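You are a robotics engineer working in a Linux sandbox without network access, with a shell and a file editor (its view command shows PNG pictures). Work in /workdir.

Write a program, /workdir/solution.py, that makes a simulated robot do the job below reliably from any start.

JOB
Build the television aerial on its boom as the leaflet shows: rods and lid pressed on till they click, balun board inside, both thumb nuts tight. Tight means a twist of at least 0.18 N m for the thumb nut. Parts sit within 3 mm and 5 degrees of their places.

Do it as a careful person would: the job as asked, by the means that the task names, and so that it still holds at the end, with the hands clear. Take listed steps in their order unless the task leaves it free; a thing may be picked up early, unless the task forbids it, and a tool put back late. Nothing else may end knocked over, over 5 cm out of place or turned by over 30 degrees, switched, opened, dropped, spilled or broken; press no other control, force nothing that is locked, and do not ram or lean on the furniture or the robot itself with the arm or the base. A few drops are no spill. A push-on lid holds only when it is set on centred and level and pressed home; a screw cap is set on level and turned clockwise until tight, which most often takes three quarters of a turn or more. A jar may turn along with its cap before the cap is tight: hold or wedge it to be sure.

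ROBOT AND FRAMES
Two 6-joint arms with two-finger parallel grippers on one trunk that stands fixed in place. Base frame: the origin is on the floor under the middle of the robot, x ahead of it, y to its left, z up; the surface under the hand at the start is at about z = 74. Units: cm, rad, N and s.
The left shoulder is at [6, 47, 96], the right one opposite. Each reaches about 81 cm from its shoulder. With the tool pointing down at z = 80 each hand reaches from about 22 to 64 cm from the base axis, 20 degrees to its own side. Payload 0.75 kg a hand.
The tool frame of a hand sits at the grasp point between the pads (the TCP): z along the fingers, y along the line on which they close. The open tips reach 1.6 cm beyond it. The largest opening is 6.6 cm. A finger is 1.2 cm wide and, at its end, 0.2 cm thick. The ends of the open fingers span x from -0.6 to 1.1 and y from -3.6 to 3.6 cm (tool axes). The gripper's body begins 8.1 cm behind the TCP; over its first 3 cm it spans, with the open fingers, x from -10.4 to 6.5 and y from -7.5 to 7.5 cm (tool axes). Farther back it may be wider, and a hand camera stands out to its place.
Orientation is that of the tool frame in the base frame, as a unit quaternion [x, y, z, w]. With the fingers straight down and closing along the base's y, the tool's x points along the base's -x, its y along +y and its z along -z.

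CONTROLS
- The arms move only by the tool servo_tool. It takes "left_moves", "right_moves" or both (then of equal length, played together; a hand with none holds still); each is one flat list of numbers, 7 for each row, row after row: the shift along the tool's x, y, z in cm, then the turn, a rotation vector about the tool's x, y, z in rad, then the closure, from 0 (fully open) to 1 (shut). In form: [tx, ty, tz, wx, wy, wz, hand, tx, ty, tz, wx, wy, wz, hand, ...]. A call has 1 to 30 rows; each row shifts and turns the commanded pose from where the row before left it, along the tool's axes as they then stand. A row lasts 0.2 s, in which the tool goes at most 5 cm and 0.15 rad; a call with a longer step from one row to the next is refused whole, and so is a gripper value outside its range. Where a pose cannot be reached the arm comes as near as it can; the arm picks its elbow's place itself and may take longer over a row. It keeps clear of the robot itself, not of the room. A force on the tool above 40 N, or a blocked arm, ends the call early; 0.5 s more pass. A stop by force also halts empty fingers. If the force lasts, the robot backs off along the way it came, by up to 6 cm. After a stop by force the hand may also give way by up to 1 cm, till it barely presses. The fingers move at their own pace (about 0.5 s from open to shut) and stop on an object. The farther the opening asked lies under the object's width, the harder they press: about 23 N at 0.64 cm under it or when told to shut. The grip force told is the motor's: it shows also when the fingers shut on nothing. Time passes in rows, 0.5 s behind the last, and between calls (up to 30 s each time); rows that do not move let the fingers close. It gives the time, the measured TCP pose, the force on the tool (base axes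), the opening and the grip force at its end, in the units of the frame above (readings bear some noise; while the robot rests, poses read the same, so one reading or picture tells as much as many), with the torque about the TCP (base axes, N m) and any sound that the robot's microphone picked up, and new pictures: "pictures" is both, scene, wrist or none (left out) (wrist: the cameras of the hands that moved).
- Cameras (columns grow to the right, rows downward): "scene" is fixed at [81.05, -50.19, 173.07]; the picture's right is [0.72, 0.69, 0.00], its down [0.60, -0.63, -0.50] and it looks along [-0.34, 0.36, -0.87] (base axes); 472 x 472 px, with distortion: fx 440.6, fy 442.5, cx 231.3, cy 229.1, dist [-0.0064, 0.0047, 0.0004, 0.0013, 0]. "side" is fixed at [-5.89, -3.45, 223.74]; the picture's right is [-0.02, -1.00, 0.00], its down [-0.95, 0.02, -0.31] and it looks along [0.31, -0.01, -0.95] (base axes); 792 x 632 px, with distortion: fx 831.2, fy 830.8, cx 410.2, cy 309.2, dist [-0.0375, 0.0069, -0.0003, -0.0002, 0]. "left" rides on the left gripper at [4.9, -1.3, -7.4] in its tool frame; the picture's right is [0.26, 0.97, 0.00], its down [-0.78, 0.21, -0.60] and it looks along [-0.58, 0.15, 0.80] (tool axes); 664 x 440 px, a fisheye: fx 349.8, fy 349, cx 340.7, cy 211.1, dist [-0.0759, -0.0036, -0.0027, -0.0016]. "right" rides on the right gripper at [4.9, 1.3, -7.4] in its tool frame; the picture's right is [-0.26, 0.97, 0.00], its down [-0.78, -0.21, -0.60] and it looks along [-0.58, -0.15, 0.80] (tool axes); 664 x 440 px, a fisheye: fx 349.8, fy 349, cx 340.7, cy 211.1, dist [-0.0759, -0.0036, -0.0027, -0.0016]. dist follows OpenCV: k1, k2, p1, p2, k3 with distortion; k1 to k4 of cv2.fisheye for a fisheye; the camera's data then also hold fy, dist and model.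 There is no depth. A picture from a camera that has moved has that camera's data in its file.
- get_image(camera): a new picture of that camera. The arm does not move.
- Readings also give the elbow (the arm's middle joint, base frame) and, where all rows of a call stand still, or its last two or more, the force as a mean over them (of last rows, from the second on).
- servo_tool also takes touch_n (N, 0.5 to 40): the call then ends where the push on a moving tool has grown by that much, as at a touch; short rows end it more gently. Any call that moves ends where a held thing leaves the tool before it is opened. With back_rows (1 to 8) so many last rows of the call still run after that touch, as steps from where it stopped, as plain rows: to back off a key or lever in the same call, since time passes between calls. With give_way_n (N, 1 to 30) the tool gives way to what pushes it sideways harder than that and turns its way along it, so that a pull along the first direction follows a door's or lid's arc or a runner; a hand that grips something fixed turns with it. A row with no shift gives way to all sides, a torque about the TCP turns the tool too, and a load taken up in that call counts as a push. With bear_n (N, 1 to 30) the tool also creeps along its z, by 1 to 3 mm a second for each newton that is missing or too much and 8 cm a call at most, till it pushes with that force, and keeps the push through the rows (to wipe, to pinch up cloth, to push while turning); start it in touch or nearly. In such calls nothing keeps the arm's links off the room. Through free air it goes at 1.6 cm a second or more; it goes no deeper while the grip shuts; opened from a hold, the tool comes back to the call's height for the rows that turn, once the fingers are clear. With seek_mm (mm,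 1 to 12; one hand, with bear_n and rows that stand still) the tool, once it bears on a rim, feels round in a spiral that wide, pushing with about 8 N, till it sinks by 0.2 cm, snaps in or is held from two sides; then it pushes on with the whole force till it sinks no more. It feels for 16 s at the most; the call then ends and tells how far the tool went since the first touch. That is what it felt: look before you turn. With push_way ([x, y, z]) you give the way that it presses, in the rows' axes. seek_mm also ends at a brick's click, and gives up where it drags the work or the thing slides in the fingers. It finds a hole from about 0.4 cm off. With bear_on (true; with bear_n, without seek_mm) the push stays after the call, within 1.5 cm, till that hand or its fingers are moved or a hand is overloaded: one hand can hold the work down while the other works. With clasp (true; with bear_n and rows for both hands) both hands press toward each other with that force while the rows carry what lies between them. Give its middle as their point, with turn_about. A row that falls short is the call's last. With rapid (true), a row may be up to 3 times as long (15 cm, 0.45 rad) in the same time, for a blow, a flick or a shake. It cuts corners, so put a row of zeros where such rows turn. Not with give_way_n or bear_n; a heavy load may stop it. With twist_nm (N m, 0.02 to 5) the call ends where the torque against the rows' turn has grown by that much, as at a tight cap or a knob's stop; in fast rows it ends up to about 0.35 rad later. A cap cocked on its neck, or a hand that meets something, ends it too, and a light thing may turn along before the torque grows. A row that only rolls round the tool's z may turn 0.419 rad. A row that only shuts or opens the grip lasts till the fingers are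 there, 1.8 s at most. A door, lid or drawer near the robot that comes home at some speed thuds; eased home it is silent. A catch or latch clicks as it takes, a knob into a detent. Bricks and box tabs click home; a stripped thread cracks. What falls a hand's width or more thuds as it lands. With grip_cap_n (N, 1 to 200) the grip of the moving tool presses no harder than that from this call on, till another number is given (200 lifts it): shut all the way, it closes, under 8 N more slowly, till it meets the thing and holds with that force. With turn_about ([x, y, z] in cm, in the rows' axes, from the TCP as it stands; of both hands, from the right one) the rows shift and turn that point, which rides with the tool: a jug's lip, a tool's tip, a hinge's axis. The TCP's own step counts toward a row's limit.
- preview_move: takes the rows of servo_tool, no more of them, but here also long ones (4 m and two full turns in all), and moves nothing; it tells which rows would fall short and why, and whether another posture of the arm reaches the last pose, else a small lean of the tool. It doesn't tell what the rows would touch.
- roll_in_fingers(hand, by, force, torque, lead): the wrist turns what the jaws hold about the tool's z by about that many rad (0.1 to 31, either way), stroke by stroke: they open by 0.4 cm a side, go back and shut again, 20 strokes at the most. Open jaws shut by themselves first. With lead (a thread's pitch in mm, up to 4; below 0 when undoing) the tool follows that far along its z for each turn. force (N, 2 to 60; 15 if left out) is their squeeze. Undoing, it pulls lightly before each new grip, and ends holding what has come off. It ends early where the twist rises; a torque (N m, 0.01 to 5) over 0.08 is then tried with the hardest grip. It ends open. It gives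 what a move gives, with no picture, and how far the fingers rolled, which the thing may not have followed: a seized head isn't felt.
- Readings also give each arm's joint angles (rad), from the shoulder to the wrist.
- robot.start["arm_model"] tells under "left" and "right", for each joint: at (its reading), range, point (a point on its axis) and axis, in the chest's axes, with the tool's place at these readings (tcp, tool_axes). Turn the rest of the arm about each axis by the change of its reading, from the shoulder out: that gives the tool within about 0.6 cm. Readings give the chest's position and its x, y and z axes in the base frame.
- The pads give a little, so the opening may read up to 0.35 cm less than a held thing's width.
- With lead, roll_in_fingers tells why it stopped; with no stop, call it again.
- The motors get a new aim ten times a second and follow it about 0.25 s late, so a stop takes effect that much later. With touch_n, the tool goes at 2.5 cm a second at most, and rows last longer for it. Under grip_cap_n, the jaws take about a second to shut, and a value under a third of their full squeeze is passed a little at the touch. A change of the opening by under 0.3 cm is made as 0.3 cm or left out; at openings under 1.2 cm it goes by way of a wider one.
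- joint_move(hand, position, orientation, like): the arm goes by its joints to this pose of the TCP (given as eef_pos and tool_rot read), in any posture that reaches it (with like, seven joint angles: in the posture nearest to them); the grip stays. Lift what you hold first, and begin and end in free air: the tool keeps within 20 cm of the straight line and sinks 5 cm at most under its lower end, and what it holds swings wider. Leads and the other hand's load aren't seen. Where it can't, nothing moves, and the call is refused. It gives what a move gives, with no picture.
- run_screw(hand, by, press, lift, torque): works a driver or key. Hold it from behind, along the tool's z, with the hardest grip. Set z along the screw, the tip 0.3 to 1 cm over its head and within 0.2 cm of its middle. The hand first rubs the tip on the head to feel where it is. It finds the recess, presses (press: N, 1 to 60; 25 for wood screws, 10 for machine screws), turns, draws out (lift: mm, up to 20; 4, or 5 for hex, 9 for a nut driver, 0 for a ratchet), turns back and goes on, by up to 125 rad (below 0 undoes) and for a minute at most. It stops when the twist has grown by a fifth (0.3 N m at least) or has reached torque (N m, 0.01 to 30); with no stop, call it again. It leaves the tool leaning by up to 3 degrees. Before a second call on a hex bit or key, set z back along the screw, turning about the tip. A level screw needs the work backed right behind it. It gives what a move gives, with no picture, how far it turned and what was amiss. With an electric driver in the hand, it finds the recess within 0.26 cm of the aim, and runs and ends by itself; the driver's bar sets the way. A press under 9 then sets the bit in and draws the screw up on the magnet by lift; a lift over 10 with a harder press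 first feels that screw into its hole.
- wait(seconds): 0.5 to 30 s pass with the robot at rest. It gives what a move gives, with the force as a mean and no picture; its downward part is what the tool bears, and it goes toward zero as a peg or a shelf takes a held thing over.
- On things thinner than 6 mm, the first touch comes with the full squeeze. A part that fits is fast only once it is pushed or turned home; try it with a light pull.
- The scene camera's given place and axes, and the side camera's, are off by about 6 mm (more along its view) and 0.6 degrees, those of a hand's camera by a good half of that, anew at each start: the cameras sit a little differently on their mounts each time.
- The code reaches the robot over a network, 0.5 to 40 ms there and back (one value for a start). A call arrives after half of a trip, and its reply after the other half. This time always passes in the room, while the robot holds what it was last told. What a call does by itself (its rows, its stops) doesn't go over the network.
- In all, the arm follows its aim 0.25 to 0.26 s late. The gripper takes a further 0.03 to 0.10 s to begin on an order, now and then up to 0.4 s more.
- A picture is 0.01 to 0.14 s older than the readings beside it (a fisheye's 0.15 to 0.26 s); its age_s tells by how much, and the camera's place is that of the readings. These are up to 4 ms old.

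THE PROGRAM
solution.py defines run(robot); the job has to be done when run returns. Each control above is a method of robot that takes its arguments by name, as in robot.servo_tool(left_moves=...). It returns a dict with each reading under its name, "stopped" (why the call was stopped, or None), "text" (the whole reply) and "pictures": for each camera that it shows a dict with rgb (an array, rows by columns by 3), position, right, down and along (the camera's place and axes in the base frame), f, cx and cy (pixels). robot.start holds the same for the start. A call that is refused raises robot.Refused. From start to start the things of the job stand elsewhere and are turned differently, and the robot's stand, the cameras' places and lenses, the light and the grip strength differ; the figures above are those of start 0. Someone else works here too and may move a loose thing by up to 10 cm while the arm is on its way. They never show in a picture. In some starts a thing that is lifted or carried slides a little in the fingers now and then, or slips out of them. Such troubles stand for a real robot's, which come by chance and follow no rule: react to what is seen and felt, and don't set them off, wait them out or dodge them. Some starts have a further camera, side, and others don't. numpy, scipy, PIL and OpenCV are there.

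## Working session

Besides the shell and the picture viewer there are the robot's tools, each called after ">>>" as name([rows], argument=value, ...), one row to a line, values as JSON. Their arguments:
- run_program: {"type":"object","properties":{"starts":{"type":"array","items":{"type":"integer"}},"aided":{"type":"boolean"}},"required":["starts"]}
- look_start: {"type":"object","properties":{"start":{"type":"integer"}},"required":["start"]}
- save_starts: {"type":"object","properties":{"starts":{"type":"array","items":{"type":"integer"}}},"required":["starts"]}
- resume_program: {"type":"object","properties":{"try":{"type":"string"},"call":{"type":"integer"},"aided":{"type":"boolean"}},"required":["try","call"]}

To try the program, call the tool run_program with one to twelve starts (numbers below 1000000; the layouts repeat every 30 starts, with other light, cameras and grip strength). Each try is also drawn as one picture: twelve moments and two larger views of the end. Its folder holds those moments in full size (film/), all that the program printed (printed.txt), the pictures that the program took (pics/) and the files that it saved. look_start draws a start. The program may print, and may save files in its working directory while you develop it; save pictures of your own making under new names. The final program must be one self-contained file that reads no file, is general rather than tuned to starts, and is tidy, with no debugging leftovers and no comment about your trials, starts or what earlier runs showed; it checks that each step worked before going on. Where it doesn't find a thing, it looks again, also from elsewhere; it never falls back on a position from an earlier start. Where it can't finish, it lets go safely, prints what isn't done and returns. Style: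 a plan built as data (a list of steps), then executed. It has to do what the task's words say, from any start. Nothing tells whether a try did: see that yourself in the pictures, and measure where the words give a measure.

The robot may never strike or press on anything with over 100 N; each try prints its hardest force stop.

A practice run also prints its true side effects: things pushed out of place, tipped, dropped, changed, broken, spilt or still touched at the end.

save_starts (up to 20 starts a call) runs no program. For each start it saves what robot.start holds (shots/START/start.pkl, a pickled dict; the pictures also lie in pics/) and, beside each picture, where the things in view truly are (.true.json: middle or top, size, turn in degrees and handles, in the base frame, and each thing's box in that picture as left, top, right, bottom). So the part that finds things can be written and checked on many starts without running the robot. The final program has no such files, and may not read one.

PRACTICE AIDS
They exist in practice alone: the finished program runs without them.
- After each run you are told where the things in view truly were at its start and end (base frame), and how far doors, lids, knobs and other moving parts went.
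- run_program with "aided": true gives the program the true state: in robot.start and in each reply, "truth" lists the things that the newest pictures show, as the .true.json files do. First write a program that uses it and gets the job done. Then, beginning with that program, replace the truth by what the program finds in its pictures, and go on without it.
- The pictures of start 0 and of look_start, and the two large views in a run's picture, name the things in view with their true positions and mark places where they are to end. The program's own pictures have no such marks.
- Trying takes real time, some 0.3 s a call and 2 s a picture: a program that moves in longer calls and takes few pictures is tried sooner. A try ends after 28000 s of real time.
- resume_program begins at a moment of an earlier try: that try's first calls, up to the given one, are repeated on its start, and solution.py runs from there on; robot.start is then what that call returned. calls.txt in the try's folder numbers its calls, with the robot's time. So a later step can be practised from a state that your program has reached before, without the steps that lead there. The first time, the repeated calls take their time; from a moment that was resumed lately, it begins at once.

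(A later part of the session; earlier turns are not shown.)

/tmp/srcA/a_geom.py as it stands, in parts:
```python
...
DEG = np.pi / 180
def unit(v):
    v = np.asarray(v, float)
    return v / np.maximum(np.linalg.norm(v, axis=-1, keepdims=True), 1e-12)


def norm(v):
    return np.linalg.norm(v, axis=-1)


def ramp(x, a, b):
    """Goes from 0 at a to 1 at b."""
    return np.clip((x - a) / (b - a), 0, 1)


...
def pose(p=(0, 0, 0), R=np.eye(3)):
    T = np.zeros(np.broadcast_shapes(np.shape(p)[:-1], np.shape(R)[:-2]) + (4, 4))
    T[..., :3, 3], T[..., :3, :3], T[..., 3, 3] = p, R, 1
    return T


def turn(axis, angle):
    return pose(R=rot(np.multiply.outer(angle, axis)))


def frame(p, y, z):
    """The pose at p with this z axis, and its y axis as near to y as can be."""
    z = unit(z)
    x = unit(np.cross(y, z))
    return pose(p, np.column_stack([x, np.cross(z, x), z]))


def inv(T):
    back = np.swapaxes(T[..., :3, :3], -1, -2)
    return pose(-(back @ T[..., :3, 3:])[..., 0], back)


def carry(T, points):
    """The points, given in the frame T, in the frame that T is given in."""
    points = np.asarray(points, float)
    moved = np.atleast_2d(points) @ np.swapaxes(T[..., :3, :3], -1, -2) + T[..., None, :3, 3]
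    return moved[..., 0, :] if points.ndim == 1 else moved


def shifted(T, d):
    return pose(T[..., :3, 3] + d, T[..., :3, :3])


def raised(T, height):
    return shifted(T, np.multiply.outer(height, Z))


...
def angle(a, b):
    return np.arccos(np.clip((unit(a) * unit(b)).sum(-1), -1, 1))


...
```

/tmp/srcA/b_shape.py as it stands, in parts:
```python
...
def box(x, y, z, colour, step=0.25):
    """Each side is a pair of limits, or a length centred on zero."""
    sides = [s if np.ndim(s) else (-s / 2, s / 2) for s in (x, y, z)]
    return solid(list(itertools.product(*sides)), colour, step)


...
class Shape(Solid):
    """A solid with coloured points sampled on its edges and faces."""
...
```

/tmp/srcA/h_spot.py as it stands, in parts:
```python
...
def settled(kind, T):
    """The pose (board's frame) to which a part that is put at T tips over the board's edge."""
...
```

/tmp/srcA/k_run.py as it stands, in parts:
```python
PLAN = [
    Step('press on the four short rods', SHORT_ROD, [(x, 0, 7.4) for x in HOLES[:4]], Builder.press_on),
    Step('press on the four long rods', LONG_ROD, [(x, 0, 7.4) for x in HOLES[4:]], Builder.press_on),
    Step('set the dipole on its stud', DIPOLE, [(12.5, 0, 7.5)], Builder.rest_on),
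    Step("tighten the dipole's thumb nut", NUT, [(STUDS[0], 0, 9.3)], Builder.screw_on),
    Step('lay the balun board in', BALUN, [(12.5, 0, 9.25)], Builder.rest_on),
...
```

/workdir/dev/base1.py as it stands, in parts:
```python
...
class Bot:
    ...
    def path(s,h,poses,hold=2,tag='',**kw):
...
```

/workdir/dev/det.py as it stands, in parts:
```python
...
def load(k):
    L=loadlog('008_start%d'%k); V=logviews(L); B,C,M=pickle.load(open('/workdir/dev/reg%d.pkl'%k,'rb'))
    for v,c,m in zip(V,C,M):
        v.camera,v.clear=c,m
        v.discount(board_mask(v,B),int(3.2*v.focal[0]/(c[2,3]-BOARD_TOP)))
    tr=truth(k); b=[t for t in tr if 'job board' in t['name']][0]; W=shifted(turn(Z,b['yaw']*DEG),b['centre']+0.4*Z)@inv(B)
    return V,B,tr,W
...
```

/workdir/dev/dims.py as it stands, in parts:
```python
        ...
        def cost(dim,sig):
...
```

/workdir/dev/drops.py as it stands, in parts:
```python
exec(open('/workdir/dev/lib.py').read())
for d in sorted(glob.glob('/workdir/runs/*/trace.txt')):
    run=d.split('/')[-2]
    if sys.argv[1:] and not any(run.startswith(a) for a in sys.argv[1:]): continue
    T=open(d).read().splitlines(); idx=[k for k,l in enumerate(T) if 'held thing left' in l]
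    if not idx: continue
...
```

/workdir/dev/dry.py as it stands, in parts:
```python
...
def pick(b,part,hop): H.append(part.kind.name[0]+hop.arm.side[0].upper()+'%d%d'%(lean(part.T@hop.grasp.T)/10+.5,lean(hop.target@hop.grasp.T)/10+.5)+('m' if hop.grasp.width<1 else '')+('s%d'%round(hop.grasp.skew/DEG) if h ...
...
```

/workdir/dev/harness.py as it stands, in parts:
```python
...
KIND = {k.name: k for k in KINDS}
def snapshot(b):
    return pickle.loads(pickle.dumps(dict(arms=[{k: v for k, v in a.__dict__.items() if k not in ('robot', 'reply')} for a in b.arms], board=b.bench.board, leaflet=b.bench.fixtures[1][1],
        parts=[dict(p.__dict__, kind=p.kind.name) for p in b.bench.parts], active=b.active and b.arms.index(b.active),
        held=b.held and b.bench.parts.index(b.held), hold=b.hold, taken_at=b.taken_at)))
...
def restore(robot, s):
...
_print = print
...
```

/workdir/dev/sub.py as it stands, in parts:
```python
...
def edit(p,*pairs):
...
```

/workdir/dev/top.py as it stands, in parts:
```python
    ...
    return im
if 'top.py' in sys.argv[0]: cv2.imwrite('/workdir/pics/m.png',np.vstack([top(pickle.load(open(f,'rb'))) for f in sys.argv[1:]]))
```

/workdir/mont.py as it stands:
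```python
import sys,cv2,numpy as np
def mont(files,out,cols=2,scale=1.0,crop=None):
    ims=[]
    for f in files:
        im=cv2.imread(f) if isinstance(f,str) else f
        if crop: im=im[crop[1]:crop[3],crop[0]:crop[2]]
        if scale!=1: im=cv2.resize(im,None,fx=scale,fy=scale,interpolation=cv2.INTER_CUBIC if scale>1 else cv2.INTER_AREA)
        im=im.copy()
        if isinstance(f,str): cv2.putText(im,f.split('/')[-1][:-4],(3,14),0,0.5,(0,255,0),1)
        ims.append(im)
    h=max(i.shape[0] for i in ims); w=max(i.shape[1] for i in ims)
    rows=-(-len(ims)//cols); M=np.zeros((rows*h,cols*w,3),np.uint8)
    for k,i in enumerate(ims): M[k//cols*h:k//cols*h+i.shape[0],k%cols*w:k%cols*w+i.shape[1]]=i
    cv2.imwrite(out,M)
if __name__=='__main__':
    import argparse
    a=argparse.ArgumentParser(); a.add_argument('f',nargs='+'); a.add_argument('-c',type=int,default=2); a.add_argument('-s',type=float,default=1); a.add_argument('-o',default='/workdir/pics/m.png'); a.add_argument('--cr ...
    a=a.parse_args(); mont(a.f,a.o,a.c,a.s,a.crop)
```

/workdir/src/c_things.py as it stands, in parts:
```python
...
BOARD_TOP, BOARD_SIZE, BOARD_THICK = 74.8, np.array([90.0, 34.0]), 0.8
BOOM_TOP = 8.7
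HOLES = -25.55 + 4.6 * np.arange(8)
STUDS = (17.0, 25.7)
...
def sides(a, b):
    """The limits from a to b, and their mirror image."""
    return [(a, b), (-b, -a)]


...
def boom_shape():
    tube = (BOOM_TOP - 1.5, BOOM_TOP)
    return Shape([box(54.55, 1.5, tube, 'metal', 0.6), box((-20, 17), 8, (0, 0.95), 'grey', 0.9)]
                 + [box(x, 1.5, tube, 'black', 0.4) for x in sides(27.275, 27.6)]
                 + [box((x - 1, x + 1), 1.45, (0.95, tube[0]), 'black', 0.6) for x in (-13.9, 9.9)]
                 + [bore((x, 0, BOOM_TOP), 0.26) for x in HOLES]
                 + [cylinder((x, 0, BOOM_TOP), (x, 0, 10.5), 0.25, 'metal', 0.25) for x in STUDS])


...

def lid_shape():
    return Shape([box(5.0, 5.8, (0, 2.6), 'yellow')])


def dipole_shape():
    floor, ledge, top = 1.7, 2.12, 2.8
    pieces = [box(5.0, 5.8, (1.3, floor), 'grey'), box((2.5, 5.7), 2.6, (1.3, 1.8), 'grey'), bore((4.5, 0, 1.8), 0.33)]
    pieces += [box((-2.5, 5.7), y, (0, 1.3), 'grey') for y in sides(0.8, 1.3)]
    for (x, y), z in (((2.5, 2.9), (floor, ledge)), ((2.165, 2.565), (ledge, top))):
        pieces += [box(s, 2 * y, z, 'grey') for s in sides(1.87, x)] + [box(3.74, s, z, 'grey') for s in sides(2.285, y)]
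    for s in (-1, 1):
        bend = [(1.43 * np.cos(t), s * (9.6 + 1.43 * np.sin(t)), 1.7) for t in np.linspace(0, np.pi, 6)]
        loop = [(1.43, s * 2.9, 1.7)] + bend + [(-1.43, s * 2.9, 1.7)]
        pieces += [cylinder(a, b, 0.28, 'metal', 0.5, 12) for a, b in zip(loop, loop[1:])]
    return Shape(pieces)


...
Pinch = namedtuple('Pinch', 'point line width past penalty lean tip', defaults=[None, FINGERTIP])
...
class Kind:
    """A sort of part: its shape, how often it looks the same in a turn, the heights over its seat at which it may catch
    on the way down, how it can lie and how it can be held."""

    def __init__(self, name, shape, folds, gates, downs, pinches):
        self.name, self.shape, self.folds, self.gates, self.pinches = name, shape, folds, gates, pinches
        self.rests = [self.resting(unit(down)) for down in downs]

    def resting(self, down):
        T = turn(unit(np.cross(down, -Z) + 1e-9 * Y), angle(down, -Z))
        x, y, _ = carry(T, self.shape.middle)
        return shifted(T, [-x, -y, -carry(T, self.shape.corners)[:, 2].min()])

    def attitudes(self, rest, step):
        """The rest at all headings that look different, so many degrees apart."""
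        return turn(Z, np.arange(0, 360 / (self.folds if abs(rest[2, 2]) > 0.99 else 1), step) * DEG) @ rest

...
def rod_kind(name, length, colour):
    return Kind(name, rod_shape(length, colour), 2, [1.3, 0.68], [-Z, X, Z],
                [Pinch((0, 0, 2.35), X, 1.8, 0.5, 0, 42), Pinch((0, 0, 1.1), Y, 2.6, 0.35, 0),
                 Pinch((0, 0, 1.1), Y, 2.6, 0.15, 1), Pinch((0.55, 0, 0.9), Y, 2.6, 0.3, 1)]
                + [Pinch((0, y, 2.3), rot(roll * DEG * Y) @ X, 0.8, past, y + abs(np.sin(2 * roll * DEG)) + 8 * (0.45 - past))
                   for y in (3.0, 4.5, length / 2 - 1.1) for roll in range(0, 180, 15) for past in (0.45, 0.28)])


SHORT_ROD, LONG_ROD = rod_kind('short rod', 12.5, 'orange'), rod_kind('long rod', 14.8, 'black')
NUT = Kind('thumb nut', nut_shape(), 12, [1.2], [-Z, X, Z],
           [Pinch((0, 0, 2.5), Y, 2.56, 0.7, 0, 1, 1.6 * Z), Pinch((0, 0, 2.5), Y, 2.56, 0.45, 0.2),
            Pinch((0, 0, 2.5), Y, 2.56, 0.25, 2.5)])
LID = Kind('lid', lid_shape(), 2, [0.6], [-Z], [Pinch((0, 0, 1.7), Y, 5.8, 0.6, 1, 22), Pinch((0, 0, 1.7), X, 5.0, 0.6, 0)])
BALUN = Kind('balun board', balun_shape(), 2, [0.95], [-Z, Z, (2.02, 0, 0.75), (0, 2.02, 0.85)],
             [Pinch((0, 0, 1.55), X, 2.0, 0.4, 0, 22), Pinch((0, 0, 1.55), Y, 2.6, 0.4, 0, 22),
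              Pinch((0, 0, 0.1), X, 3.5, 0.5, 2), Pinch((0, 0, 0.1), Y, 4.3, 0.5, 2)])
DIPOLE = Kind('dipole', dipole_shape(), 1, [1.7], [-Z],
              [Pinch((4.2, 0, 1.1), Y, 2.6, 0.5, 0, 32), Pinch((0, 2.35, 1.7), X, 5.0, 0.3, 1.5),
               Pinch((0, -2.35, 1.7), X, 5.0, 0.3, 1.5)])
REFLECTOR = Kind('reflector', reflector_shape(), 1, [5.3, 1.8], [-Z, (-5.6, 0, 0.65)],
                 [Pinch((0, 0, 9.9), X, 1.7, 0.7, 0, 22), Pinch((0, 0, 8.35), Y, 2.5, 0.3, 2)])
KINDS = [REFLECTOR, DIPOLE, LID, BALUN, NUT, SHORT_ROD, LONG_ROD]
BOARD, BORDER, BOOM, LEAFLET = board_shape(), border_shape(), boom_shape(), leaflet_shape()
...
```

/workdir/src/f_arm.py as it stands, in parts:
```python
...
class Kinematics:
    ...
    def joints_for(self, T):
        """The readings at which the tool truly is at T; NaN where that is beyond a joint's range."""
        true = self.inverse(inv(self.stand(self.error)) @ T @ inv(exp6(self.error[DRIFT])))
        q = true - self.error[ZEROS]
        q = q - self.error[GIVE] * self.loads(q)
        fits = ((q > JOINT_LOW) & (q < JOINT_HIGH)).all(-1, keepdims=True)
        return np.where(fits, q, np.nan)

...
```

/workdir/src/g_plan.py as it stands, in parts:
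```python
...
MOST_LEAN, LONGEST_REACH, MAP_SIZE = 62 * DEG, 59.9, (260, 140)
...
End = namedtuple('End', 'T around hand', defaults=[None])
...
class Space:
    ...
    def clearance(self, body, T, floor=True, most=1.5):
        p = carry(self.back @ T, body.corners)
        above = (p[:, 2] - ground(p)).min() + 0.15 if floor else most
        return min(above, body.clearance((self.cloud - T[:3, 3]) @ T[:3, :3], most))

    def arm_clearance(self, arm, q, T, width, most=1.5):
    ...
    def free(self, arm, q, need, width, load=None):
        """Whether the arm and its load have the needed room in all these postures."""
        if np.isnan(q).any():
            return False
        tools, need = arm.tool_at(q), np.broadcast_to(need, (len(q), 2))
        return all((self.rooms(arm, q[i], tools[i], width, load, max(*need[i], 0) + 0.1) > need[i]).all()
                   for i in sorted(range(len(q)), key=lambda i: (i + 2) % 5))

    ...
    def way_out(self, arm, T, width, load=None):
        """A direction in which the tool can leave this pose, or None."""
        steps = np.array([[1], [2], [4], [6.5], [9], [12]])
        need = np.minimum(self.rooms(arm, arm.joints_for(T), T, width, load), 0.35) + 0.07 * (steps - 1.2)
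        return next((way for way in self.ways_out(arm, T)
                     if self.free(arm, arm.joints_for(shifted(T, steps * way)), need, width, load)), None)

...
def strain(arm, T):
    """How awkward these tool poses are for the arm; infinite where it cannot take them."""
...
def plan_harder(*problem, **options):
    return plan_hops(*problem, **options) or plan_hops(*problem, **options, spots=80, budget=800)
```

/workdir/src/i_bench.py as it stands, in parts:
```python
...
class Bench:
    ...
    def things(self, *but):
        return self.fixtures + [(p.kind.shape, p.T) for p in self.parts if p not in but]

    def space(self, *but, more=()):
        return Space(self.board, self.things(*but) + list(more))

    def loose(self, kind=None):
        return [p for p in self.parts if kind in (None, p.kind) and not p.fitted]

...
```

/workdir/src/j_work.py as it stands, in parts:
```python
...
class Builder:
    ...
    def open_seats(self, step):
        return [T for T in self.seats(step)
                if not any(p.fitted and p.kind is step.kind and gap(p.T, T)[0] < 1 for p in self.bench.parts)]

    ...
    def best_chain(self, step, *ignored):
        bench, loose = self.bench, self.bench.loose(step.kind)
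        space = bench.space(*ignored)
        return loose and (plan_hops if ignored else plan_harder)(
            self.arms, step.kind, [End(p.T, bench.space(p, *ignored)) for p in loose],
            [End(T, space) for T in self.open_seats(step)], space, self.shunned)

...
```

```bash
cd /workdir && cp -r src /tmp/src_023 && mkdir -p old && cp -r src old/src_023 && cat dev/cover.py dev/bex.py dev/sub.py dev/dry.py dev/stub.py dev/main.py mk.py; python - <<'E'
import sys; sys.path.append('dev')
from sub import edit
edit('c',
("""BOOM_TOP = 8.7
""","""BOOM_TOP, FOOT = 8.7, ((-20, 17), (-4, 4), (0, 0.95))
"""),
("box((-20, 17), 8, (0, 0.95), 'grey', 0.9)","box(*FOOT, 'grey', 0.9)"),
("box((x - 1, x + 1), 1.45, (0.95, tube[0])","box((x - 1, x + 1), 1.45, (FOOT[2][1], tube[0])"),
("""def lid_shape():
    return Shape([box(5.0, 5.8, (0, 2.6), 'yellow')])
""","""def walls(outer, inner, z, colour):
    (x, y), (u, v) = outer, inner
    return [box(s, 2 * y, z, colour) for s in sides(u, x)] + [box(2 * u, s, z, colour) for s in sides(v, y)]


def lid_shape():
    return Shape([box(5.0, 5.8, (2.3, 2.6), 'yellow')] + walls((2.5, 2.9), (2.2, 2.6), (0, 2.3), 'yellow'))
"""),
("""    for (x, y), z in (((2.5, 2.9), (floor, ledge)), ((2.165, 2.565), (ledge, top))):
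        pieces += [box(s, 2 * y, z, 'grey') for s in sides(1.87, x)] + [box(3.74, s, z, 'grey') for s in sides(2.285, y)]
""","""    for outer, z in (((2.5, 2.9), (floor, ledge)), ((2.165, 2.565), (ledge, top))):
        pieces += walls(outer, (1.87, 2.285), z, 'grey')
"""),
("""    on the way down, how it can lie and how it can be held.\"\"\"

    def __init__(self, name, shape, folds, gates, downs, pinches):
        self.name, self.shape, self.folds, self.gates, self.pinches = name, shape, folds, gates, pinches
        self.rests = [self.resting(unit(down)) for down in downs]
""","""    on the way down, which way is down as it commonly lies and as it may lie after a fall, and how it can be held.\"\"\"

    def __init__(self, name, shape, folds, gates, downs, odd_downs, pinches):
        self.name, self.shape, self.folds, self.gates, self.pinches = name, shape, folds, gates, pinches
        self.rests, self.downs = [self.resting(unit(down)) for down in downs + odd_downs], unit(downs)

    def oddity(self, T):
        \"\"\"From 0 for a pose in which the part commonly lies to 1 for one far from those.\"\"\"
        return ramp(angle(-T[..., None, 2, :3], np.vstack([self.downs, self.downs * [-1, -1, 1]]) if self.folds > 1 else self.downs).min(-1), 0.4, 0.6)
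"""),
("[1.3, 0.68], [-Z, X, Z],","[1.3, 0.68], [-Z, X, Z], [],"),
("12, [1.2], [-Z, X, Z],","12, [1.2], [-Z, X, Z], [],"),
("""LID = Kind('lid', lid_shape(), 2, [0.6], [-Z], [Pinch((0, 0, 1.7), Y, 5.8, 0.6, 1, 22), Pinch((0, 0, 1.7), X, 5.0, 0.6, 0)])""",
"""LID = Kind('lid', lid_shape(), 2, [0.6], [-Z], [Z, X, Y],
           [Pinch((0, 0, 1.7), Y, 5.8, 0.6, 1, 22), Pinch((0, 0, 1.7), X, 5.0, 0.6, 0),
            Pinch((0, 0, 1.3), Y, 5.8, 0.4, 2.5), Pinch((0, 0, 1.3), X, 5.0, 0.4, 1.5)])"""),
("(0, 2.02, 0.85)],","(0, 2.02, 0.85)], [],"),
("""1, [1.7], [-Z],
              [Pinch((4.2, 0, 1.1), Y, 2.6, 0.5, 0, 32), Pinch((0, 2.35, 1.7), X, 5.0, 0.3, 1.5),
               Pinch((0, -2.35, 1.7), X, 5.0, 0.3, 1.5)])""","""1, [1.7], [-Z], [Z, -X],
              [Pinch((4.2, 0, 1.1), Y, 2.6, 0.5, 0, 32)] + [Pinch((0, y, 1.7), X, 5.0, 0.3, 1.5) for y in (-2.35, 2.35)]
              + [Pinch((0, y, 1.7), X, 3.42, 0.45, 2 + abs(y) / 2) for y in (-8.5, -5.5, 5.5, 8.5)])"""),
("[-Z, (-5.6, 0, 0.65)],","[-Z, (-5.6, 0, 0.65)], [(5.3, 0, -3.8), (4.98, 0, 4.45)],"),
)
E
```

```text
# cover.py N : share of random lying poses behind the boom that can be picked
__name__='x'; exec(open('/workdir/dev/plantest.py').read())
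rnd=np.random.default_rng(0); S=loadstart(0); arms=[Kinematics(S,s) for s in('left','right')]; bad=[]; BAD=[]; n=0; t=time.time()
LAY=[layout(k) for k in range(30)]
if len(sys.argv)>2:
    for name in NAME.values():
        P=np.array([p[1][:3,3] for B,ps in LAY for p in ps if p[0] is name]); _print(name.name,P.min(0),P.max(0),'far centre',[p[:2].round().tolist() for p in P if p[0]>50 and abs(p[1])<15])
    _print(np.array([B[:3,3] for B,_ in LAY]).min(0),np.array([B[:3,3] for B,_ in LAY]).max(0))
while n<int(sys.argv[1]):
    B=LAY[rnd.integers(30)][0]; kind=[LONG_ROD,SHORT_ROD][int(rnd.integers(6)==0)]; r=rnd.choice(3,p=[.15,.7,.15]); p=np.array([rnd.uniform(-18,18),rnd.uniform(5,19),0])
    T=B@settled(kind,shifted(turn(Z,rnd.uniform(0,7))@kind.rests[r],p)); sp=Space(B,[(BOOM,B),(LEAFLET,B@pose([0,22,-.8]))])
    if min(sh.clearance(carry(inv(P)@T,kind.shape.cloud)) for sh,P in[(BOOM,B),(LEAFLET,B@pose([0,22,-.8]))])<.1: continue
    n+=1; c=plan_harder(arms,kind,[End(T,sp)],[],sp); c or BAD.append((kind.name,T,B))
    if not c: bad.append((kind.name[0],int(r),T[:2,3].round().tolist(),int(p[1]),int(np.arctan2(T[1,1],T[0,1])/DEG%180)))
pickle.dump(BAD,open('/tmp/bad.pkl','wb')); _print(len(bad),'of',n,'%.0f s'%(time.time()-t)); [_print(b) for b in sorted(bad)]
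# bex.py N RUN... : close-look benchmark with perturbed priors
__name__='x'; exec(open('/workdir/dev/replay.py').read())
import copy
def err(kind,A,B):
    c=kind.shape.centre; tw=B@turn(Z,np.arange(0,360,1 if kind.folds>2 else 360/kind.folds)*DEG); return norm(carry(A,c)-carry(B,c)),gap(A,tw)[1].min()
REF=pickle.load(open('/tmp/ref.pkl','rb')) if os.path.exists('/tmp/ref.pkl') else {}
n=bad=0; t=0
for run in sys.argv[2:]:
    for i,N,v,arm,bench,said in cases(run):
        if 'part' not in N: continue
        kind=KIND[N['part'][0]]; part=min(bench.loose(kind),key=lambda p:gap(p.T,N['part'][1])[0]); known=bench.things(part); rnd=np.random.default_rng(i); C=pose(kind.shape.centre)
        if (run,i) not in REF:
            f=max((refine(kind,T,[v],bench.board,known) for T in(part.T,N['part'][1])),key=merit)
            if merit(f)<1.6: f=max([f]+[refine(kind,part.T@C@exp6(rnd.normal(size=6)*[.25,.25,.25,.07,.12,.07])@inv(C),[v],bench.board,known,False) for _ in range(40)],key=merit)
            REF[run,i]=tuple(f); pickle.dump(REF,open('/tmp/ref.pkl','wb'))
        ref=Find(*REF[run,i]); out=[]; rnd=np.random.default_rng(i)
        if not convincing(ref): _print(run,i,kind.name,'no reference',np.round(ref[1:],2)); continue
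        off=(np.abs(carry(inv(bench.board)@ref.T,kind.shape.corners)[:,:2])>BOARD_SIZE/2).any()
        for k in range(int(sys.argv[1])*(3 if off else 1)):
            P=pose(carry(ref.T,kind.shape.centre)); T=P@exp6(rnd.normal(size=6)*([.3,.3,.2,.12,.12,.07] if off else [.3,.3,.05,.01,.01,.07]))@inv(P)@ref.T
            part.T,part.seen_close=T,False; t0=time.time(); ok=bench.place_exactly(part,v); t+=time.time()-t0; e=err(kind,part.T,ref.T); n+=1
            if not ok or e[0]>.2 or e[1]>6*DEG: bad+=1; out.append('%s %.1f %.0f'%(ok,10*e[0],e[1]/DEG))
        if out: _print(run,i,kind.name,'off' if off else '',np.round(ref[1:],2),out,flush=True)
_print('bad',bad,'of',n,'time %.2f'%(t/n))
def sub(f,*pairs):
    f='/workdir/'+(f if '/' in f else 'src/'+f); s=open(f).read()
    for a,b in zip(pairs[::2],pairs[1::2]):
        assert a in s,(f,a); s=s.replace(a,b)
    open(f,'w').write(s)
def between(f,a,b,new):
    f='/workdir/'+(f if '/' in f else 'src/'+f); s=open(f).read(); i=s.index(a); j=s.index(b,i) if b else len(s)
    open(f,'w').write(s[:i]+new+s[j:])

def edit(p,*pairs):
    p=__import__('glob').glob('/workdir/src/%s_*.py'%p)[0] if len(p)==1 else p
    s=open(p).read()
    for a,b in pairs:
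        if isinstance(a,tuple):
            i=s.index(a[0]); j=s.index(a[1],i) if a[1] else len(s); s=s[:i]+b+s[j:]
        else:
            assert s.count(a)==1,(p,a,s.count(a)); s=s.replace(a,b)
    open(p,'w').write(s)
# dry run: kinematic robot, true layout, perfect perception
__name__='x'; exec(open('/workdir/dev/plantest.py').read())
class Robot:
    class Refused(Exception): pass
    def __init__(s,k):
        s.start=loadstart(k); s.r=dict(s.start); s.K={h:Kinematics(s.start,h) for h in('left','right')}; s.T={h:s.K[h].read_pose(s.start) for h in s.K}; s.t=0; s.w={h:6.6 for h in s.K}
    def rep(s):
        r=dict(s.r,t=s.t,heard='snap',**{h+'_mean force':[0,0,0] for h in s.T})
        for h in s.T:
            q=s.K[h].inverse(s.T[h]); q=q+SAG*s.K[h].loads(q); T=s.K[h].forward(q); r[h+'_width']=s.w[h]
            r[h+'_eef_pos']=T[:3,3].tolist(); r[h+'_tool_rot']=Rotation.from_matrix(T[:3,:3]).as_quat().tolist(); r[h+'_joint angles']=np.insert(q,2,0).tolist()
        return r
    def servo_tool(s,**kw):
        for h in s.T:
            if h+'_moves' in kw:
                R=np.reshape(kw[h+'_moves'],(-1,7)); assert 0<len(R)<=30 and np.isfinite(R).all(); s.t+=0.2*len(R)+0.5
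                for r in R: assert np.linalg.norm(r[:3])<=5 and (np.linalg.norm(r[3:6])<=0.15 or norm(r[:5])==0) and 0<=r[6]<=1,r; s.T[h]=s.T[h]@exp6(r[:6])
                s.w[h]=max(6.6*(1-r[6]),W[0] if r[6]==1 else 0)
        s.n=getattr(s,'n',0)+(abs(R[:,5].sum()) if 'twist_nm' in kw else 0); r=s.rep()
        if s.n>40: s.n=0; r['stopped']='twist'
        for h in s.T: r[h+'_wrist_torque']=[0,0,.4 if len(R)==1 else .07]
        return r
    def joint_move(s,hand,position,orientation,like=None): s.T[hand]=pose(position,Rotation.from_quat(orientation).as_matrix()); s.t+=.7; return dict(s.rep(),stopped=None)
    def roll_in_fingers(s,**kw): return s.rep()
    def get_image(s,camera): return dict(pictures={camera:s.start['pictures'][camera]})
refine=lambda kind,T,*a,**k:Find(T,1,1,1); H=[]; FRICTION=FRICTION*0; BINDING=BINDING*0; W=[0]
hook(Builder,'pick'); _p=Builder.pick
def pick(b,part,hop): H.append(part.kind.name[0]+hop.arm.side[0].upper()+'%d%d'%(lean(part.T@hop.grasp.T)/10+.5,lean(hop.target@hop.grasp.T)/10+.5)+('m' if hop.grasp.width<1 else '')+('s%d'%round(hop.grasp.skew/DEG) if hop.grasp.skew else '')+('*' if hop.target[2,3]>78 else '')); W[0]=hop.grasp.width; _p(b,part,hop)
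Builder.pick=pick
_mr=Builder.make_room
def mr(b,step): pickle.dump(snapshot(b),open('/tmp/stuck%d.pkl'%k,'wb')); H.append('ROOM'); return _mr(b,step)
Builder.make_room=mr
Bench.calibrate=lambda *a:0; Bench.picture=staticmethod(lambda arm:arm.stand_still()); Bench.look=lambda s,arm,view=None,held=None:view or arm.stand_still(); Bench.sightings=lambda s,v,spots:0*spots[:,0]; Bench.place_exactly=lambda *a:True; Bench.find_hold=staticmethod(lambda arm,view,kind,hold:Find(hold,1,1,1)); Bench.find_on_seat=lambda s,part,view,seat:Find(seat,1,100,1)
GONE=[]; _cd=Builder.clear_doubts
def cd(b): GONE.extend(p for p in b.bench.parts if p.doubted); _cd(b)
Builder.clear_doubts=cd
_fb,_fl=find_board,find_leaflet
for k in map(int,sys.argv[1:]):
    B,P=layout(k); B0=_fb(View(loadstart(k)['pictures']['scene']))[0]; find_board=lambda v:(B,1); find_leaflet=lambda v,b:(B@inv(B0)@_fl(v,B0)[0],1)
    def stock(s,*a): s.parts=s.parts+GONE[:] if s.parts else [Part(p[0],p[1]) for p in P]; [setattr(p,'doubted',False) for p in GONE]; GONE.clear(); return []
    Bench.take_stock=stock; r=Robot(k); t=time.time(); out=[]; print=lambda *a:out.append(' '.join(map(str,a))) if isinstance(a[0],str) and a[0] not in('seen','above','down','below','press','FITTED','at','rolled','felt','stroke stop','twists','sweep') else 0
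    run(r); _print(k,'sim %.0f cpu %.0f'%(r.t,time.time()-t),len(H),' '.join(H),[o[:90] for o in out[:3]+out[3:][-1:]],flush=True); H.clear()
import sys,runpy,pickle,numpy as np,os
os.chdir('/tmp'); G=runpy.run_path('/workdir/solution.py'); Rotation=G['Rotation']
class Robot:
    class Refused(Exception): pass
    def __init__(s,k):
        s.start=pickle.load(open('/workdir/shots/%d/start.pkl'%k,'rb')); s.r=dict(s.start); s.K={h:G['Kinematics'](s.start,h) for h in('left','right')}; s.T={h:s.K[h].read_pose(s.start) for h in s.K}; s.t=0
    def rep(s):
        r=dict(s.r,pictures={},t=s.t)
        for h in s.T: r[h+'_eef_pos']=s.T[h][:3,3].tolist(); r[h+'_tool_rot']=Rotation.from_matrix(s.T[h][:3,:3]).as_quat().tolist()
        return r
    def servo_tool(s,**kw):
        for h in s.T:
            if h+'_moves' in kw:
                R=np.reshape(kw[h+'_moves'],(-1,7)); assert len(R)<=30 and np.isfinite(R).all(); s.t+=0.2*len(R)+0.5
                for r in R: assert np.linalg.norm(r[:3])<=5 and np.linalg.norm(r[3:6])<=0.15,r; s.T[h]=s.T[h]@G['exp6'](r[:6])
        return s.rep()
    def joint_move(s,hand,position,orientation,like=None): s.T[hand]=G['pose'](position,Rotation.from_quat(orientation).as_matrix()); return s.rep()
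    def get_image(s,camera): return dict(pictures={camera:s.start['pictures'][camera]})
for k in sys.argv[1:]:
    r=Robot(int(k)); G['run'](r); print('time',r.t)
_run = run
def run(robot): harness(robot, _run)
#!/usr/bin/env python3
import sys,glob
src=''.join(open(f).read() for f in sorted(glob.glob('/workdir/src/*.py')))
if len(sys.argv)>1:
    src+=open('/workdir/dev/harness.py').read()+'\n'+''.join(open(f).read() for f in sys.argv[1:])
compile(src,'solution.py','exec'); open('/workdir/solution.py','w').write(src); print(len(src.splitlines()),'lines')
```

```bash
cd /workdir && export OMP_NUM_THREADS=1 && python - <<'E'
import sys; sys.path.append('dev')
from sub import edit
edit('c',
(("        self.rests, self.downs =","    def resting"),"""        self.rests, self.common = [self.resting(unit(down)) for down in downs + odd_downs], len(downs)

"""))
edit('g',
('''    """The height of the board or the table under points in the board's frame."""
    return np.where((np.abs(p[..., :2]) < BOARD_SIZE / 2).all(-1), 0, -BOARD_THICK)
''','''    """The height of the boom's foot, the board or the table under points in the board's frame."""
    (low, high), p = np.transpose(FOOT), p[..., :2]
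    on_foot = ((p > low[:2]) & (p < high[:2])).all(-1)
    return np.where((np.abs(p) < BOARD_SIZE / 2).all(-1), on_foot * high[2], -BOARD_THICK)
'''),
("""        lying = np.concatenate([kind.attitudes(rest, 15) for rest in kind.rests])
""","""        lying = [kind.attitudes(rest, 15) for rest in kind.rests]
        lying, odd = np.concatenate(lying), np.repeat(np.arange(len(lying)) >= kind.common, [len(T) for T in lying])
"""),
("costs.append(cost[i] + 1.5 * ramp(room[i, fits], 3, 1.3))","costs.append(cost[i] + 1.5 * ramp(room[i, fits], 3, 1.3) + 8 * odd[fits])"),
)
edit('h',("tips over the board's edge.","tips over the edge of the board or of the boom's foot."))
E
cat > dev/dropcov.py <<'E'
# dropcov.py N KIND... : can a part dropped near the boom be brought to its seat?
exec(open('/workdir/dev/lib.py').read())
rnd=np.random.default_rng(int(os.environ.get('SEED',0))); ST=[pickle.load(open(f,'rb')) for f in sorted(glob.glob('/workdir/runs/023*/states.pkl'))]; BAD=[]
class R: start=None
for name in sys.argv[2:]:
    kind=[k for k in KINDS if k.name.startswith(name)][0]; n=0; out=Counter(); t=time.time()
    while n<int(sys.argv[1]):
        S=ST[rnd.integers(len(ST))]; s=S[list(S)[rnd.integers(len(S))]]
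        if s['at']!='advance': continue
        b=restore(R,s); step=next((st for st in PLAN if b.open_seats(st)),None)
        if not step or step.kind is not kind: continue
        part=b.bench.loose(kind)[0]; B=b.bench.board; seat=carry(inv(B),b.open_seats(step)[0][:3,3]); at=carry(inv(B),part.T[:3,3]); u=rnd.uniform(0,.8)
        p=(at*(1-u)+seat*u+rnd.normal(size=3)*3)*[1,1,0]; r=rnd.integers(len(kind.rests))
        if kind is DIPOLE: r=rnd.integers(2)
        T=B@settled(kind,shifted(turn(Z,rnd.uniform(0,7))@kind.rests[r],p))
        if min(sh.clearance(carry(inv(P)@raised(T,.1),kind.shape.cloud)) for sh,P in b.bench.things(part))<.02: continue
        n+=1; part.T=T; c=b.best_chain(step); out[int(r),len(c.hops) if c else 0]+=1
        if not c:
            c2=b.best_chain(step,*[q for q in b.bench.loose() if q is not part]); BAD.append(snapshot(b))
            _print('  ',len(BAD)-1,kind.name,'rest',r,p.round(1),'tilt %.0f'%(angle(T[2,:3],kind.rests[r][2,:3])/DEG),'head %.0f'%(np.arctan2(*(inv(B)@T)[1::-1,1])/DEG),'cleared:',c2 and len(c2.hops),flush=True)
    _print(kind.name,len(kind.grasps),sorted(out.items()),'%.0f s'%(time.time()-t),flush=True)
pickle.dump(BAD,open('/tmp/bad_%s.pkl'%sys.argv[2],'wb'))
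E
(timeout 570 python dev/dropcov.py 24 dipole > /tmp/o1 2>&1 & timeout 570 python dev/dropcov.py 20 lid reflector > /tmp/o2 2>&1; wait); cat /tmp/o1 /tmp/o2
```

```text
   0 dipole rest 1 [-8.5  0.7  0. ] tilt 0 head 157 cleared: None
   1 dipole rest 1 [-19.2  -6.    0. ] tilt 2 head 9 cleared: 4
   2 dipole rest 0 [17.6 -1.4  0. ] tilt 10 head 100 cleared: None
dipole 332 [((0, 0), 1), ((0, 1), 2), ((0, 2), 7), ((1, 0), 2), ((1, 2), 1), ((1, 3), 9), ((1, 4), 2)] 60 s
   0 lid rest 0 [ 3. -2.  0.] tilt 0 head -1 cleared: None
   1 lid rest 1 [-18.3   1.7   0. ] tilt 0 head 166 cleared: None
   2 lid rest 3 [-22.   1.   0.] tilt 13 head -11 cleared: None
   3 lid rest 1 [-3.5  1.4  0. ] tilt 0 head -4 cleared: None
   4 lid rest 1 [ 6.9 -6.6  0. ] tilt 10 head -98 cleared: None
   5 lid rest 2 [ 1.4 -5.3  0. ] tilt 15 head 119 cleared: None
   6 lid rest 2 [-1.3 -8.2  0. ] tilt 0 head 49 cleared: None
   7 lid rest 1 [-22.3  -1.    0. ] tilt 10 head 5 cleared: None
lid 288 [((0, 0), 1), ((0, 1), 1), ((0, 2), 2), ((1, 0), 4), ((1, 3), 1), ((1, 4), 4), ((1, 5), 1), ((2, 0), 2), ((2, 4), 1), ((3, 0), 1), ((3, 3), 1), ((3, 4), 1)] 135 s
   8 reflector rest 1 [26.2  5.5  0. ] tilt 0 head 104 cleared: None
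   9 reflector rest 1 [36.1  9.2 -0. ] tilt 0 head 92 cleared: None
   10 reflector rest 1 [29.6  4.5  0. ] tilt 0 head -29 cleared: None
   11 reflector rest 1 [27.  -0.8  0. ] tilt 2 head -9 cleared: None
   12 reflector rest 1 [30.   6.6  0. ] tilt 0 head 128 cleared: None
   13 reflector rest 3 [28.4  1.2 -0. ] tilt 0 head -94 cleared: None
   14 reflector rest 1 [23.6 -1.8 -0. ] tilt 0 head 70 cleared: None
   15 reflector rest 2 [27.2  1.   0. ] tilt 0 head 8 cleared: None
   16 reflector rest 1 [26.   3.3  0. ] tilt 0 head -54 cleared: None
   17 reflector rest 1 [27.3  3.1 -0. ] tilt 0 head -20 cleared: None
   18 reflector rest 1 [25.9 -2.7  0. ] tilt 0 head 105 cleared: None
   19 reflector rest 1 [35.6  2.1  0. ] tilt 0 head -170 cleared: None
   20 reflector rest 0 [28.8  1.7  0. ] tilt 0 head -59 cleared: None
   21 reflector rest 1 [26.  -0.8 -0. ] tilt 0 head 119 cleared: None
reflector 38 [((0, 0), 1), ((0, 1), 4), ((1, 0), 11), ((2, 0), 1), ((2, 1), 2), ((3, 0), 1)] 17 s
```

```bash
cd /workdir && export OMP_NUM_THREADS=1 && cat > dev/drops2.py <<'E'
exec(open('/workdir/dev/lib.py').read())
for d in sorted(glob.glob('/workdir/runs/*/trace.txt')):
    run=d.split('/')[-2]
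    if sys.argv[1:] and not any(run.startswith(a) for a in sys.argv[1:]): continue
    T=open(d).read().splitlines(); idx=[k for k,l in enumerate(T) if 'held thing left' in l]
    if not idx: continue
    L=pickle.load(open(d.replace('trace.txt','log.pkl'),'rb'))
    for k in idx:
        n=int(T[k].split()[0]); pick=[l for l in T[:k] if 'PICK' in l][-1]; side=pick.split(' at ')[0].split()[-1]
        a,r=L[n-1]['r'],L[n]['r']; p0,p1=np.array(a[side+'_eef_pos']),np.array(r[side+'_eef_pos']); rows=np.reshape(L[n]['args'][side+'_moves'],(-1,7)); m=int(T[k].split('row ')[1].split()[0])
        _print(run,n,pick.split('PICK ')[1],'| from',p0.round(),'d',(p1-p0).round(1),'dt %.1f'%(r['t']-a['t']),'row',m,'of',len(rows),'path %.1f'%norm(rows[:m,:3]).sum(), 'rise',norm(rows[:m,:3]).round(1))
E
python dev/drops2.py; awk '$1>=735 && $1<=800' runs/020_start42/trace.txt | cut -c1-150 | head -20
```

```text
020_start34 160 short rod left at [41. -8.] lean 31 59 w 2.6 to [53. 26. 75.] | from [37. -8. 77.] d [-4.7  0.3 13.7] dt 2.6 row 7 of 30 path 16.5 rise [2.  1.6 1.7 2.5 4.  2.4 2.4]
020_start34 302 short rod right at [ 42. -47.] lean 40 49 w 2.6 to [ 35. -28.  75.] | from [ 41. -48.  78.] d [-2.9  0.3 17.5] dt 2.5 row 6 of 28 path 18.6 rise [0.8 2.1 3.  4.  4.5 4.3]
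020_start34 367 short rod right at [37. -8.] lean 4 0 w 0.8 to [ 36. -22.  78.] | from [ 36. -11.  77.] d [-2.1 -2.3  4.8] dt 2.3 row 5 of 16 path 8.5 rise [1.6 1.3 1.4 1.7 2.6]
020_start42 747 reflector right at [ 51. -29.] lean 0 0 w 1.7 to [ 48. -18.  78.] | from [ 49. -30.  86.] d [-1.4 -0.8 11.6] dt 1.7 row 5 of 12 path 14.9 rise [1.5 2.1 3.3 4.  3.9]
023_start43 400 dipole right at [ 33. -22.] lean 0 0 w 2.6 to [ 46. -20.  82.] | from [ 37. -18.  77.] d [ 0.5 -0.9 14. ] dt 2.3 row 8 of 27 path 16.1 rise [1.1 1.4 2.  2.6 3.3 3.4 1.4 1. ]
023_start43 470 dipole right at [ 33. -24.] lean 0 0 w 2.6 to [ 46. -20.  82.] | from [ 38. -23.  76.] d [ 1.4 -0.5 14.3] dt 2.8 row 7 of 22 path 16.6 rise [1.5 1.9 3.5 4.1 4.2 0.8 0.7]
023_start47 92 short rod right at [ 27. -47.] lean 40 49 w 2.6 to [34. 15. 75.] | from [ 30. -46.  78.] d [-1.6  0.2 11.5] dt 2.3 row 5 of 30 path 14.0 rise [0.9 1.8 2.9 4.1 4.3]
023_start53 177 short rod right at [ 32. -19.] lean 0 0 w 2.6 to [ 40. -38.  76.] | from [ 33. -18.  77.] d [ 1.6 -2.8 13.9] dt 2.9 row 7 of 20 path 19.0 rise [1.1 1.9 3.5 4.1 4.  2.3 2.1]
023_start53 527 dipole right at [ 33. -13.] lean 0 0 w 2.6 to [ 45. -12.  82.] | from [37. -8. 77.] d [ 1.3 -1.4 14.2] dt 3.1 row 9 of 29 path 17.4 rise [1.2 1.7 3.  3.3 3.8 1.9 1.3 0.6 0.6]
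738 1453 FITTED [1.0 -0.1 1.2|0.4 -0.5 -0.2] (np.float64(0.9455854911418872), np.float64(134.44696234662058), np.float64(0.9637893646697646))
738 1453 PICK reflector right at [ 51. -29.] lean 0 0 w 1.7 to [ 48. -18.  78.]
740 1459   exact True [-0.3 0.2 1.2|0.8 -0.3 0.1] sup 0.71 fill 0.90 n 272
747 1467 STOP stopped in row 5 (right hand): the held thing left the tool; the commanded pose is now the measured one
747 1467 set the reflector on its stud: stopped on the way
754 1478 stock 14
754 1478 PICK reflector right at [ 51. -29.] lean 10 9 w 1.7 to [ 48. -18.  78.]
757 1489   exact True [0.6 -0.1 1.6|-0.3 -0.0 -0.1] sup 0.79 fill 0.87 n 274
763 1498   hold [0.2 0.1 1.1|0.0 0.5 0.3] sup 0.84 fill 0.91 n 280 w 1.72
766 1501 above [-0.1 -0.6 55.7|-0.2 -0.0 0.2]
767 1502 below [-0.4 0.4 48.6|0.1 0.1 0.1] [1.  0.4 0.1]
770 1505 above [-0.2 0.5 20.7|0.2 0.0 -0.1]
771 1507 below [-0.2 1.6 14.7|0.4 -0.0 -0.0] [0.3 0.3 0.8]
773 1510 press 2 [0.2 0.5 -0.6|0.1 -0.1 0.1] [0.54, 0.99, 5.33]
776 1513 FITTED [-0.7 1.0 -0.2|0.5 0.2 0.1] (np.float64(0.8366166321702452), np.float64(274.5319889320233), np.float64(0.9316566732717967))
776 1513 PICK thumb nut right at [ 27. -27.] lean 19 19 w 2.56 to [ 35. -28.  76.]
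779 1529   exact True [-0.3 3.6 4.3|12.5 5.4 0.1] sup 0.52 fill 0.94 n 64
779 1529 tighten the reflector's thumb nut: the thumb nut lies differently
779 1529 PICK thumb nut right at [ 27. -26.] lean 15 9 w 2.56 to [ 35. -29.  76.]
782 1540   exact True [-23.4 -0.1 20.4|-2.0 85.1 -0.1] sup 0.93 fill 0.92 n 79
```

```bash
cd /workdir && export OMP_NUM_THREADS=1 && python - <<'E'
import sys; sys.path.append('dev')
from sub import edit
edit('c',
("Pinch((0, 0, 8.35), Y, 2.5, 0.3, 2)])","""Pinch((0, 0, 8.35), Y, 2.5, 0.3, 2), Pinch((0, 0, 4.6), Y, 2.5, 0.3, 2)]
                 + [Pinch((0, y, z), Z, width, 0.45, 2 + abs(y) / 3) for y in (-7, -3, 3, 7) for z, width in ((1.975, 2.85), (8.35, 3.5))])"""))
edit('dev/dropcov.py',("u=rnd.uniform(0,.8)","u=rnd.uniform(0,.2)"),("size=3)*3)","size=3)*3.5)"))
E
(timeout 570 python dev/dropcov.py 36 dipole reflector > /tmp/o1 2>&1 & timeout 570 python dev/dropcov.py 30 lid thumb balun > /tmp/o2 2>&1; wait); cat /tmp/o1 /tmp/o2
```

```text
   0 dipole rest 1 [-27.3   7.9  -0. ] tilt 0 head -61 cleared: None
   1 dipole rest 1 [ 3.3 -6.7 -0. ] tilt 8 head 69 cleared: None
   2 dipole rest 0 [19.1 -3.7  0. ] tilt 11 head 100 cleared: None
   3 dipole rest 1 [ 7.1 -4.7 -0. ] tilt 7 head -128 cleared: None
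dipole 332 [((0, 0), 1), ((0, 1), 3), ((0, 2), 9), ((0, 3), 1), ((1, 0), 3), ((1, 2), 1), ((1, 3), 12), ((1, 4), 5), ((1, 5), 1)] 92 s
   4 reflector rest 3 [29.1  1.3 -0. ] tilt 0 head -94 cleared: None
   5 reflector rest 1 [30.7 -2.   0. ] tilt 0 head 105 cleared: None
   6 reflector rest 1 [38.9  2.7  0. ] tilt 0 head -170 cleared: None
   7 reflector rest 0 [30.2  2.   0. ] tilt 0 head -59 cleared: None
   8 reflector rest 1 [27.9 -0.7 -0. ] tilt 0 head 119 cleared: None
   9 reflector rest 1 [27.9 -0.3  0. ] tilt 0 head 65 cleared: None
   10 reflector rest 1 [28.9  7.9 -0. ] tilt 0 head -158 cleared: None
   11 reflector rest 1 [32.3  4.9 -0. ] tilt 0 head 102 cleared: None
reflector 334 [((0, 0), 1), ((0, 1), 5), ((1, 0), 6), ((1, 2), 6), ((1, 3), 4), ((2, 1), 7), ((2, 2), 1), ((2, 3), 1), ((3, 0), 1), ((3, 2), 1), ((3, 3), 3)] 91 s
   0 lid rest 2 [-2.2 -7.7  0. ] tilt 0 head 124 cleared: None
lid 288 [((0, 1), 1), ((0, 2), 4), ((0, 3), 1), ((1, 3), 7), ((1, 4), 6), ((2, 0), 1), ((2, 2), 1), ((2, 3), 2), ((3, 2), 1), ((3, 3), 6)] 73 s
   1 thumb nut rest 1 [-8.1 -9.9  0. ] tilt 0 head 97 cleared: None
thumb nut 1296 [((0, 1), 9), ((0, 2), 2), ((1, 0), 1), ((1, 2), 3), ((1, 3), 4), ((2, 2), 1), ((2, 3), 7), ((2, 4), 2), ((2, 5), 1)] 85 s
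   2 balun board rest 3 [  2.1 -10.   -0. ] tilt 0 head -34 cleared: None
   3 balun board rest 1 [ 5.6 -8.3 -0. ] tilt 0 head 98 cleared: None
balun board 220 [((0, 1), 4), ((0, 2), 5), ((1, 0), 1), ((1, 3), 6), ((1, 4), 2), ((2, 3), 2), ((3, 0), 1), ((3, 4), 4), ((3, 5), 3), ((3, 6), 2)] 73 s
```

```bash
cd /workdir && export OMP_NUM_THREADS=1 && cat dev/top.py; cat > dev/why2.py <<'E'
# why2.py FILE i j ... : why a dropped part cannot be picked; draws the top views
exec(open('/workdir/dev/lib.py').read())
class R: start=None
BAD=pickle.load(open(sys.argv[1],'rb')); ims=[]
for i in map(int,sys.argv[2:]):
    b=restore(R,BAD[i]); step=next(st for st in PLAN if b.open_seats(st)); kind=step.kind; part=b.bench.loose(kind)[0]; sp=b.bench.space(part); C=Counter()
    for arm in b.arms:
        for g in kind.grasps:
            T=part.T@g.T
            if -T[2,2]<np.cos(MOST_LEAN): continue
            q=arm.joints_for(np.array([T,T@pose(-2.5*Z)]))
            C['reach' if np.isnan(q).any() or not np.isfinite(strain(arm,T)) else 'room' if sp.arm_clearance(arm,q[0],T,g.opening)<.2 or not sp.free(arm,q[1:],.25,g.opening) else 'hand out' if sp.way_out(arm,T@pose(-2.5*Z),g.opening) is None else 'load out' if sp.way_out(arm,T,g.width,(kind.shape,inv(g.T))) is None else 'ok']+=1
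    a=plan_harder(b.arms,kind,[End(part.T,sp)],[],sp); _print(i,kind.name,dict(C),'aside',bool(a),part.T[:3,3].round())
    im=np.full((360,640,3),255,np.uint8)
    for sh,T in [(BOARD,b.bench.board)]+b.bench.things():
        p=carry(T,sh.edge if sh is BOARD else sh.cloud); uv=np.c_[320-6*p[:,1],180-6*(p[:,0]-46)].astype(int)
        for u,z in zip(uv,p[:,2]): cv2.circle(im,tuple(map(int,u)),1,(0,0,255) if T is part.T else (0,150,0) if z>80 else (120,120,120),-1)
    cv2.putText(im,str(i),(5,20),0,.6,(0,0,0),2); ims.append(im)
mont(ims,'/workdir/pics/m.png',3)
E
python dev/why2.py /tmp/bad_dipole.pkl 0 1 2 3 4 5 6 7 8 9 10 11
```

```text
# top view of a snapshot: top.py /tmp/stuckK.pkl ...
__name__='x'; exec(open('/workdir/dev/plantest.py').read())
COL={'short rod':(0,140,255),'long rod':(0,0,0),'thumb nut':(0,0,255),'lid':(0,220,220),'balun board':(0,160,0),'dipole':(130,130,130),'reflector':(90,0,90)}
def top(s,S=8):
    im=np.full((60*S,120*S,3),255,np.uint8); px=lambda p:np.stack([(60-p[...,1])*S,(78-p[...,0])*S],-1).astype(np.int32)
    def draw(shape,T,col):
        for pc in shape.pieces: cv2.fillConvexPoly(im,cv2.convexHull(px(carry(T,pc.corners))),col)
    draw(BOARD,s['board'],(255,220,200)); draw(BOOM,s['board'],(190,190,190))
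    for i,p in enumerate(s['parts']):
        draw(KIND[p['kind']].shape,p['T'],COL[p['kind']])
        if not p['fitted']: cv2.putText(im,'%d %s'%(i,'U' if p['T'][2,2]>.7 else 'D' if p['T'][2,2]<-.7 else 'S'),tuple(px(p['T'][:3,3])+10),0,.5,(200,0,0),1)
    for y in(47,-47):
        for r in(59.9,): cv2.circle(im,tuple(px(np.array([6,y]))),int(r*S),(0,200,0),1)
    return im
if 'top.py' in sys.argv[0]: cv2.imwrite('/workdir/pics/m.png',np.vstack([top(pickle.load(open(f,'rb'))) for f in sys.argv[1:]]))
0 dipole {'room': 81, 'reach': 172, 'load out': 13} aside False [54. 31. 78.]
1 dipole {'room': 138, 'reach': 98, 'load out': 18} aside False [38. -3. 78.]
2 dipole {'reach': 182, 'room': 61, 'load out': 24, 'hand out': 1} aside False [ 42. -26.  76.]
3 dipole {'reach': 109, 'room': 110, 'load out': 29, 'hand out': 2} aside False [40. -6. 78.]
4 reflector {'reach': 214, 'room': 74, 'load out': 29, 'hand out': 1} aside False [ 47. -30.  83.]
5 reflector {'reach': 179, 'room': 51, 'ok': 20, 'load out': 20, 'hand out': 2} aside True [ 45. -33.  77.]
6 reflector {'reach': 153, 'ok': 59, 'room': 60} aside True [ 54. -35.  77.]
7 reflector {'reach': 34, 'load out': 25, 'room': 5} aside False [ 50. -42.  75.]
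8 reflector {'reach': 220, 'room': 37, 'load out': 14, 'hand out': 1} aside False [ 47. -37.  77.]
9 reflector {'reach': 161, 'room': 58, 'load out': 53} aside True [ 45. -29.  77.]
10 reflector {'reach': 156, 'room': 58, 'load out': 47, 'ok': 11} aside True [ 58. -31.  77.]
11 reflector {'reach': 186, 'room': 29, 'ok': 40, 'load out': 15, 'hand out': 2} aside True [ 52. -34.  77.]
```

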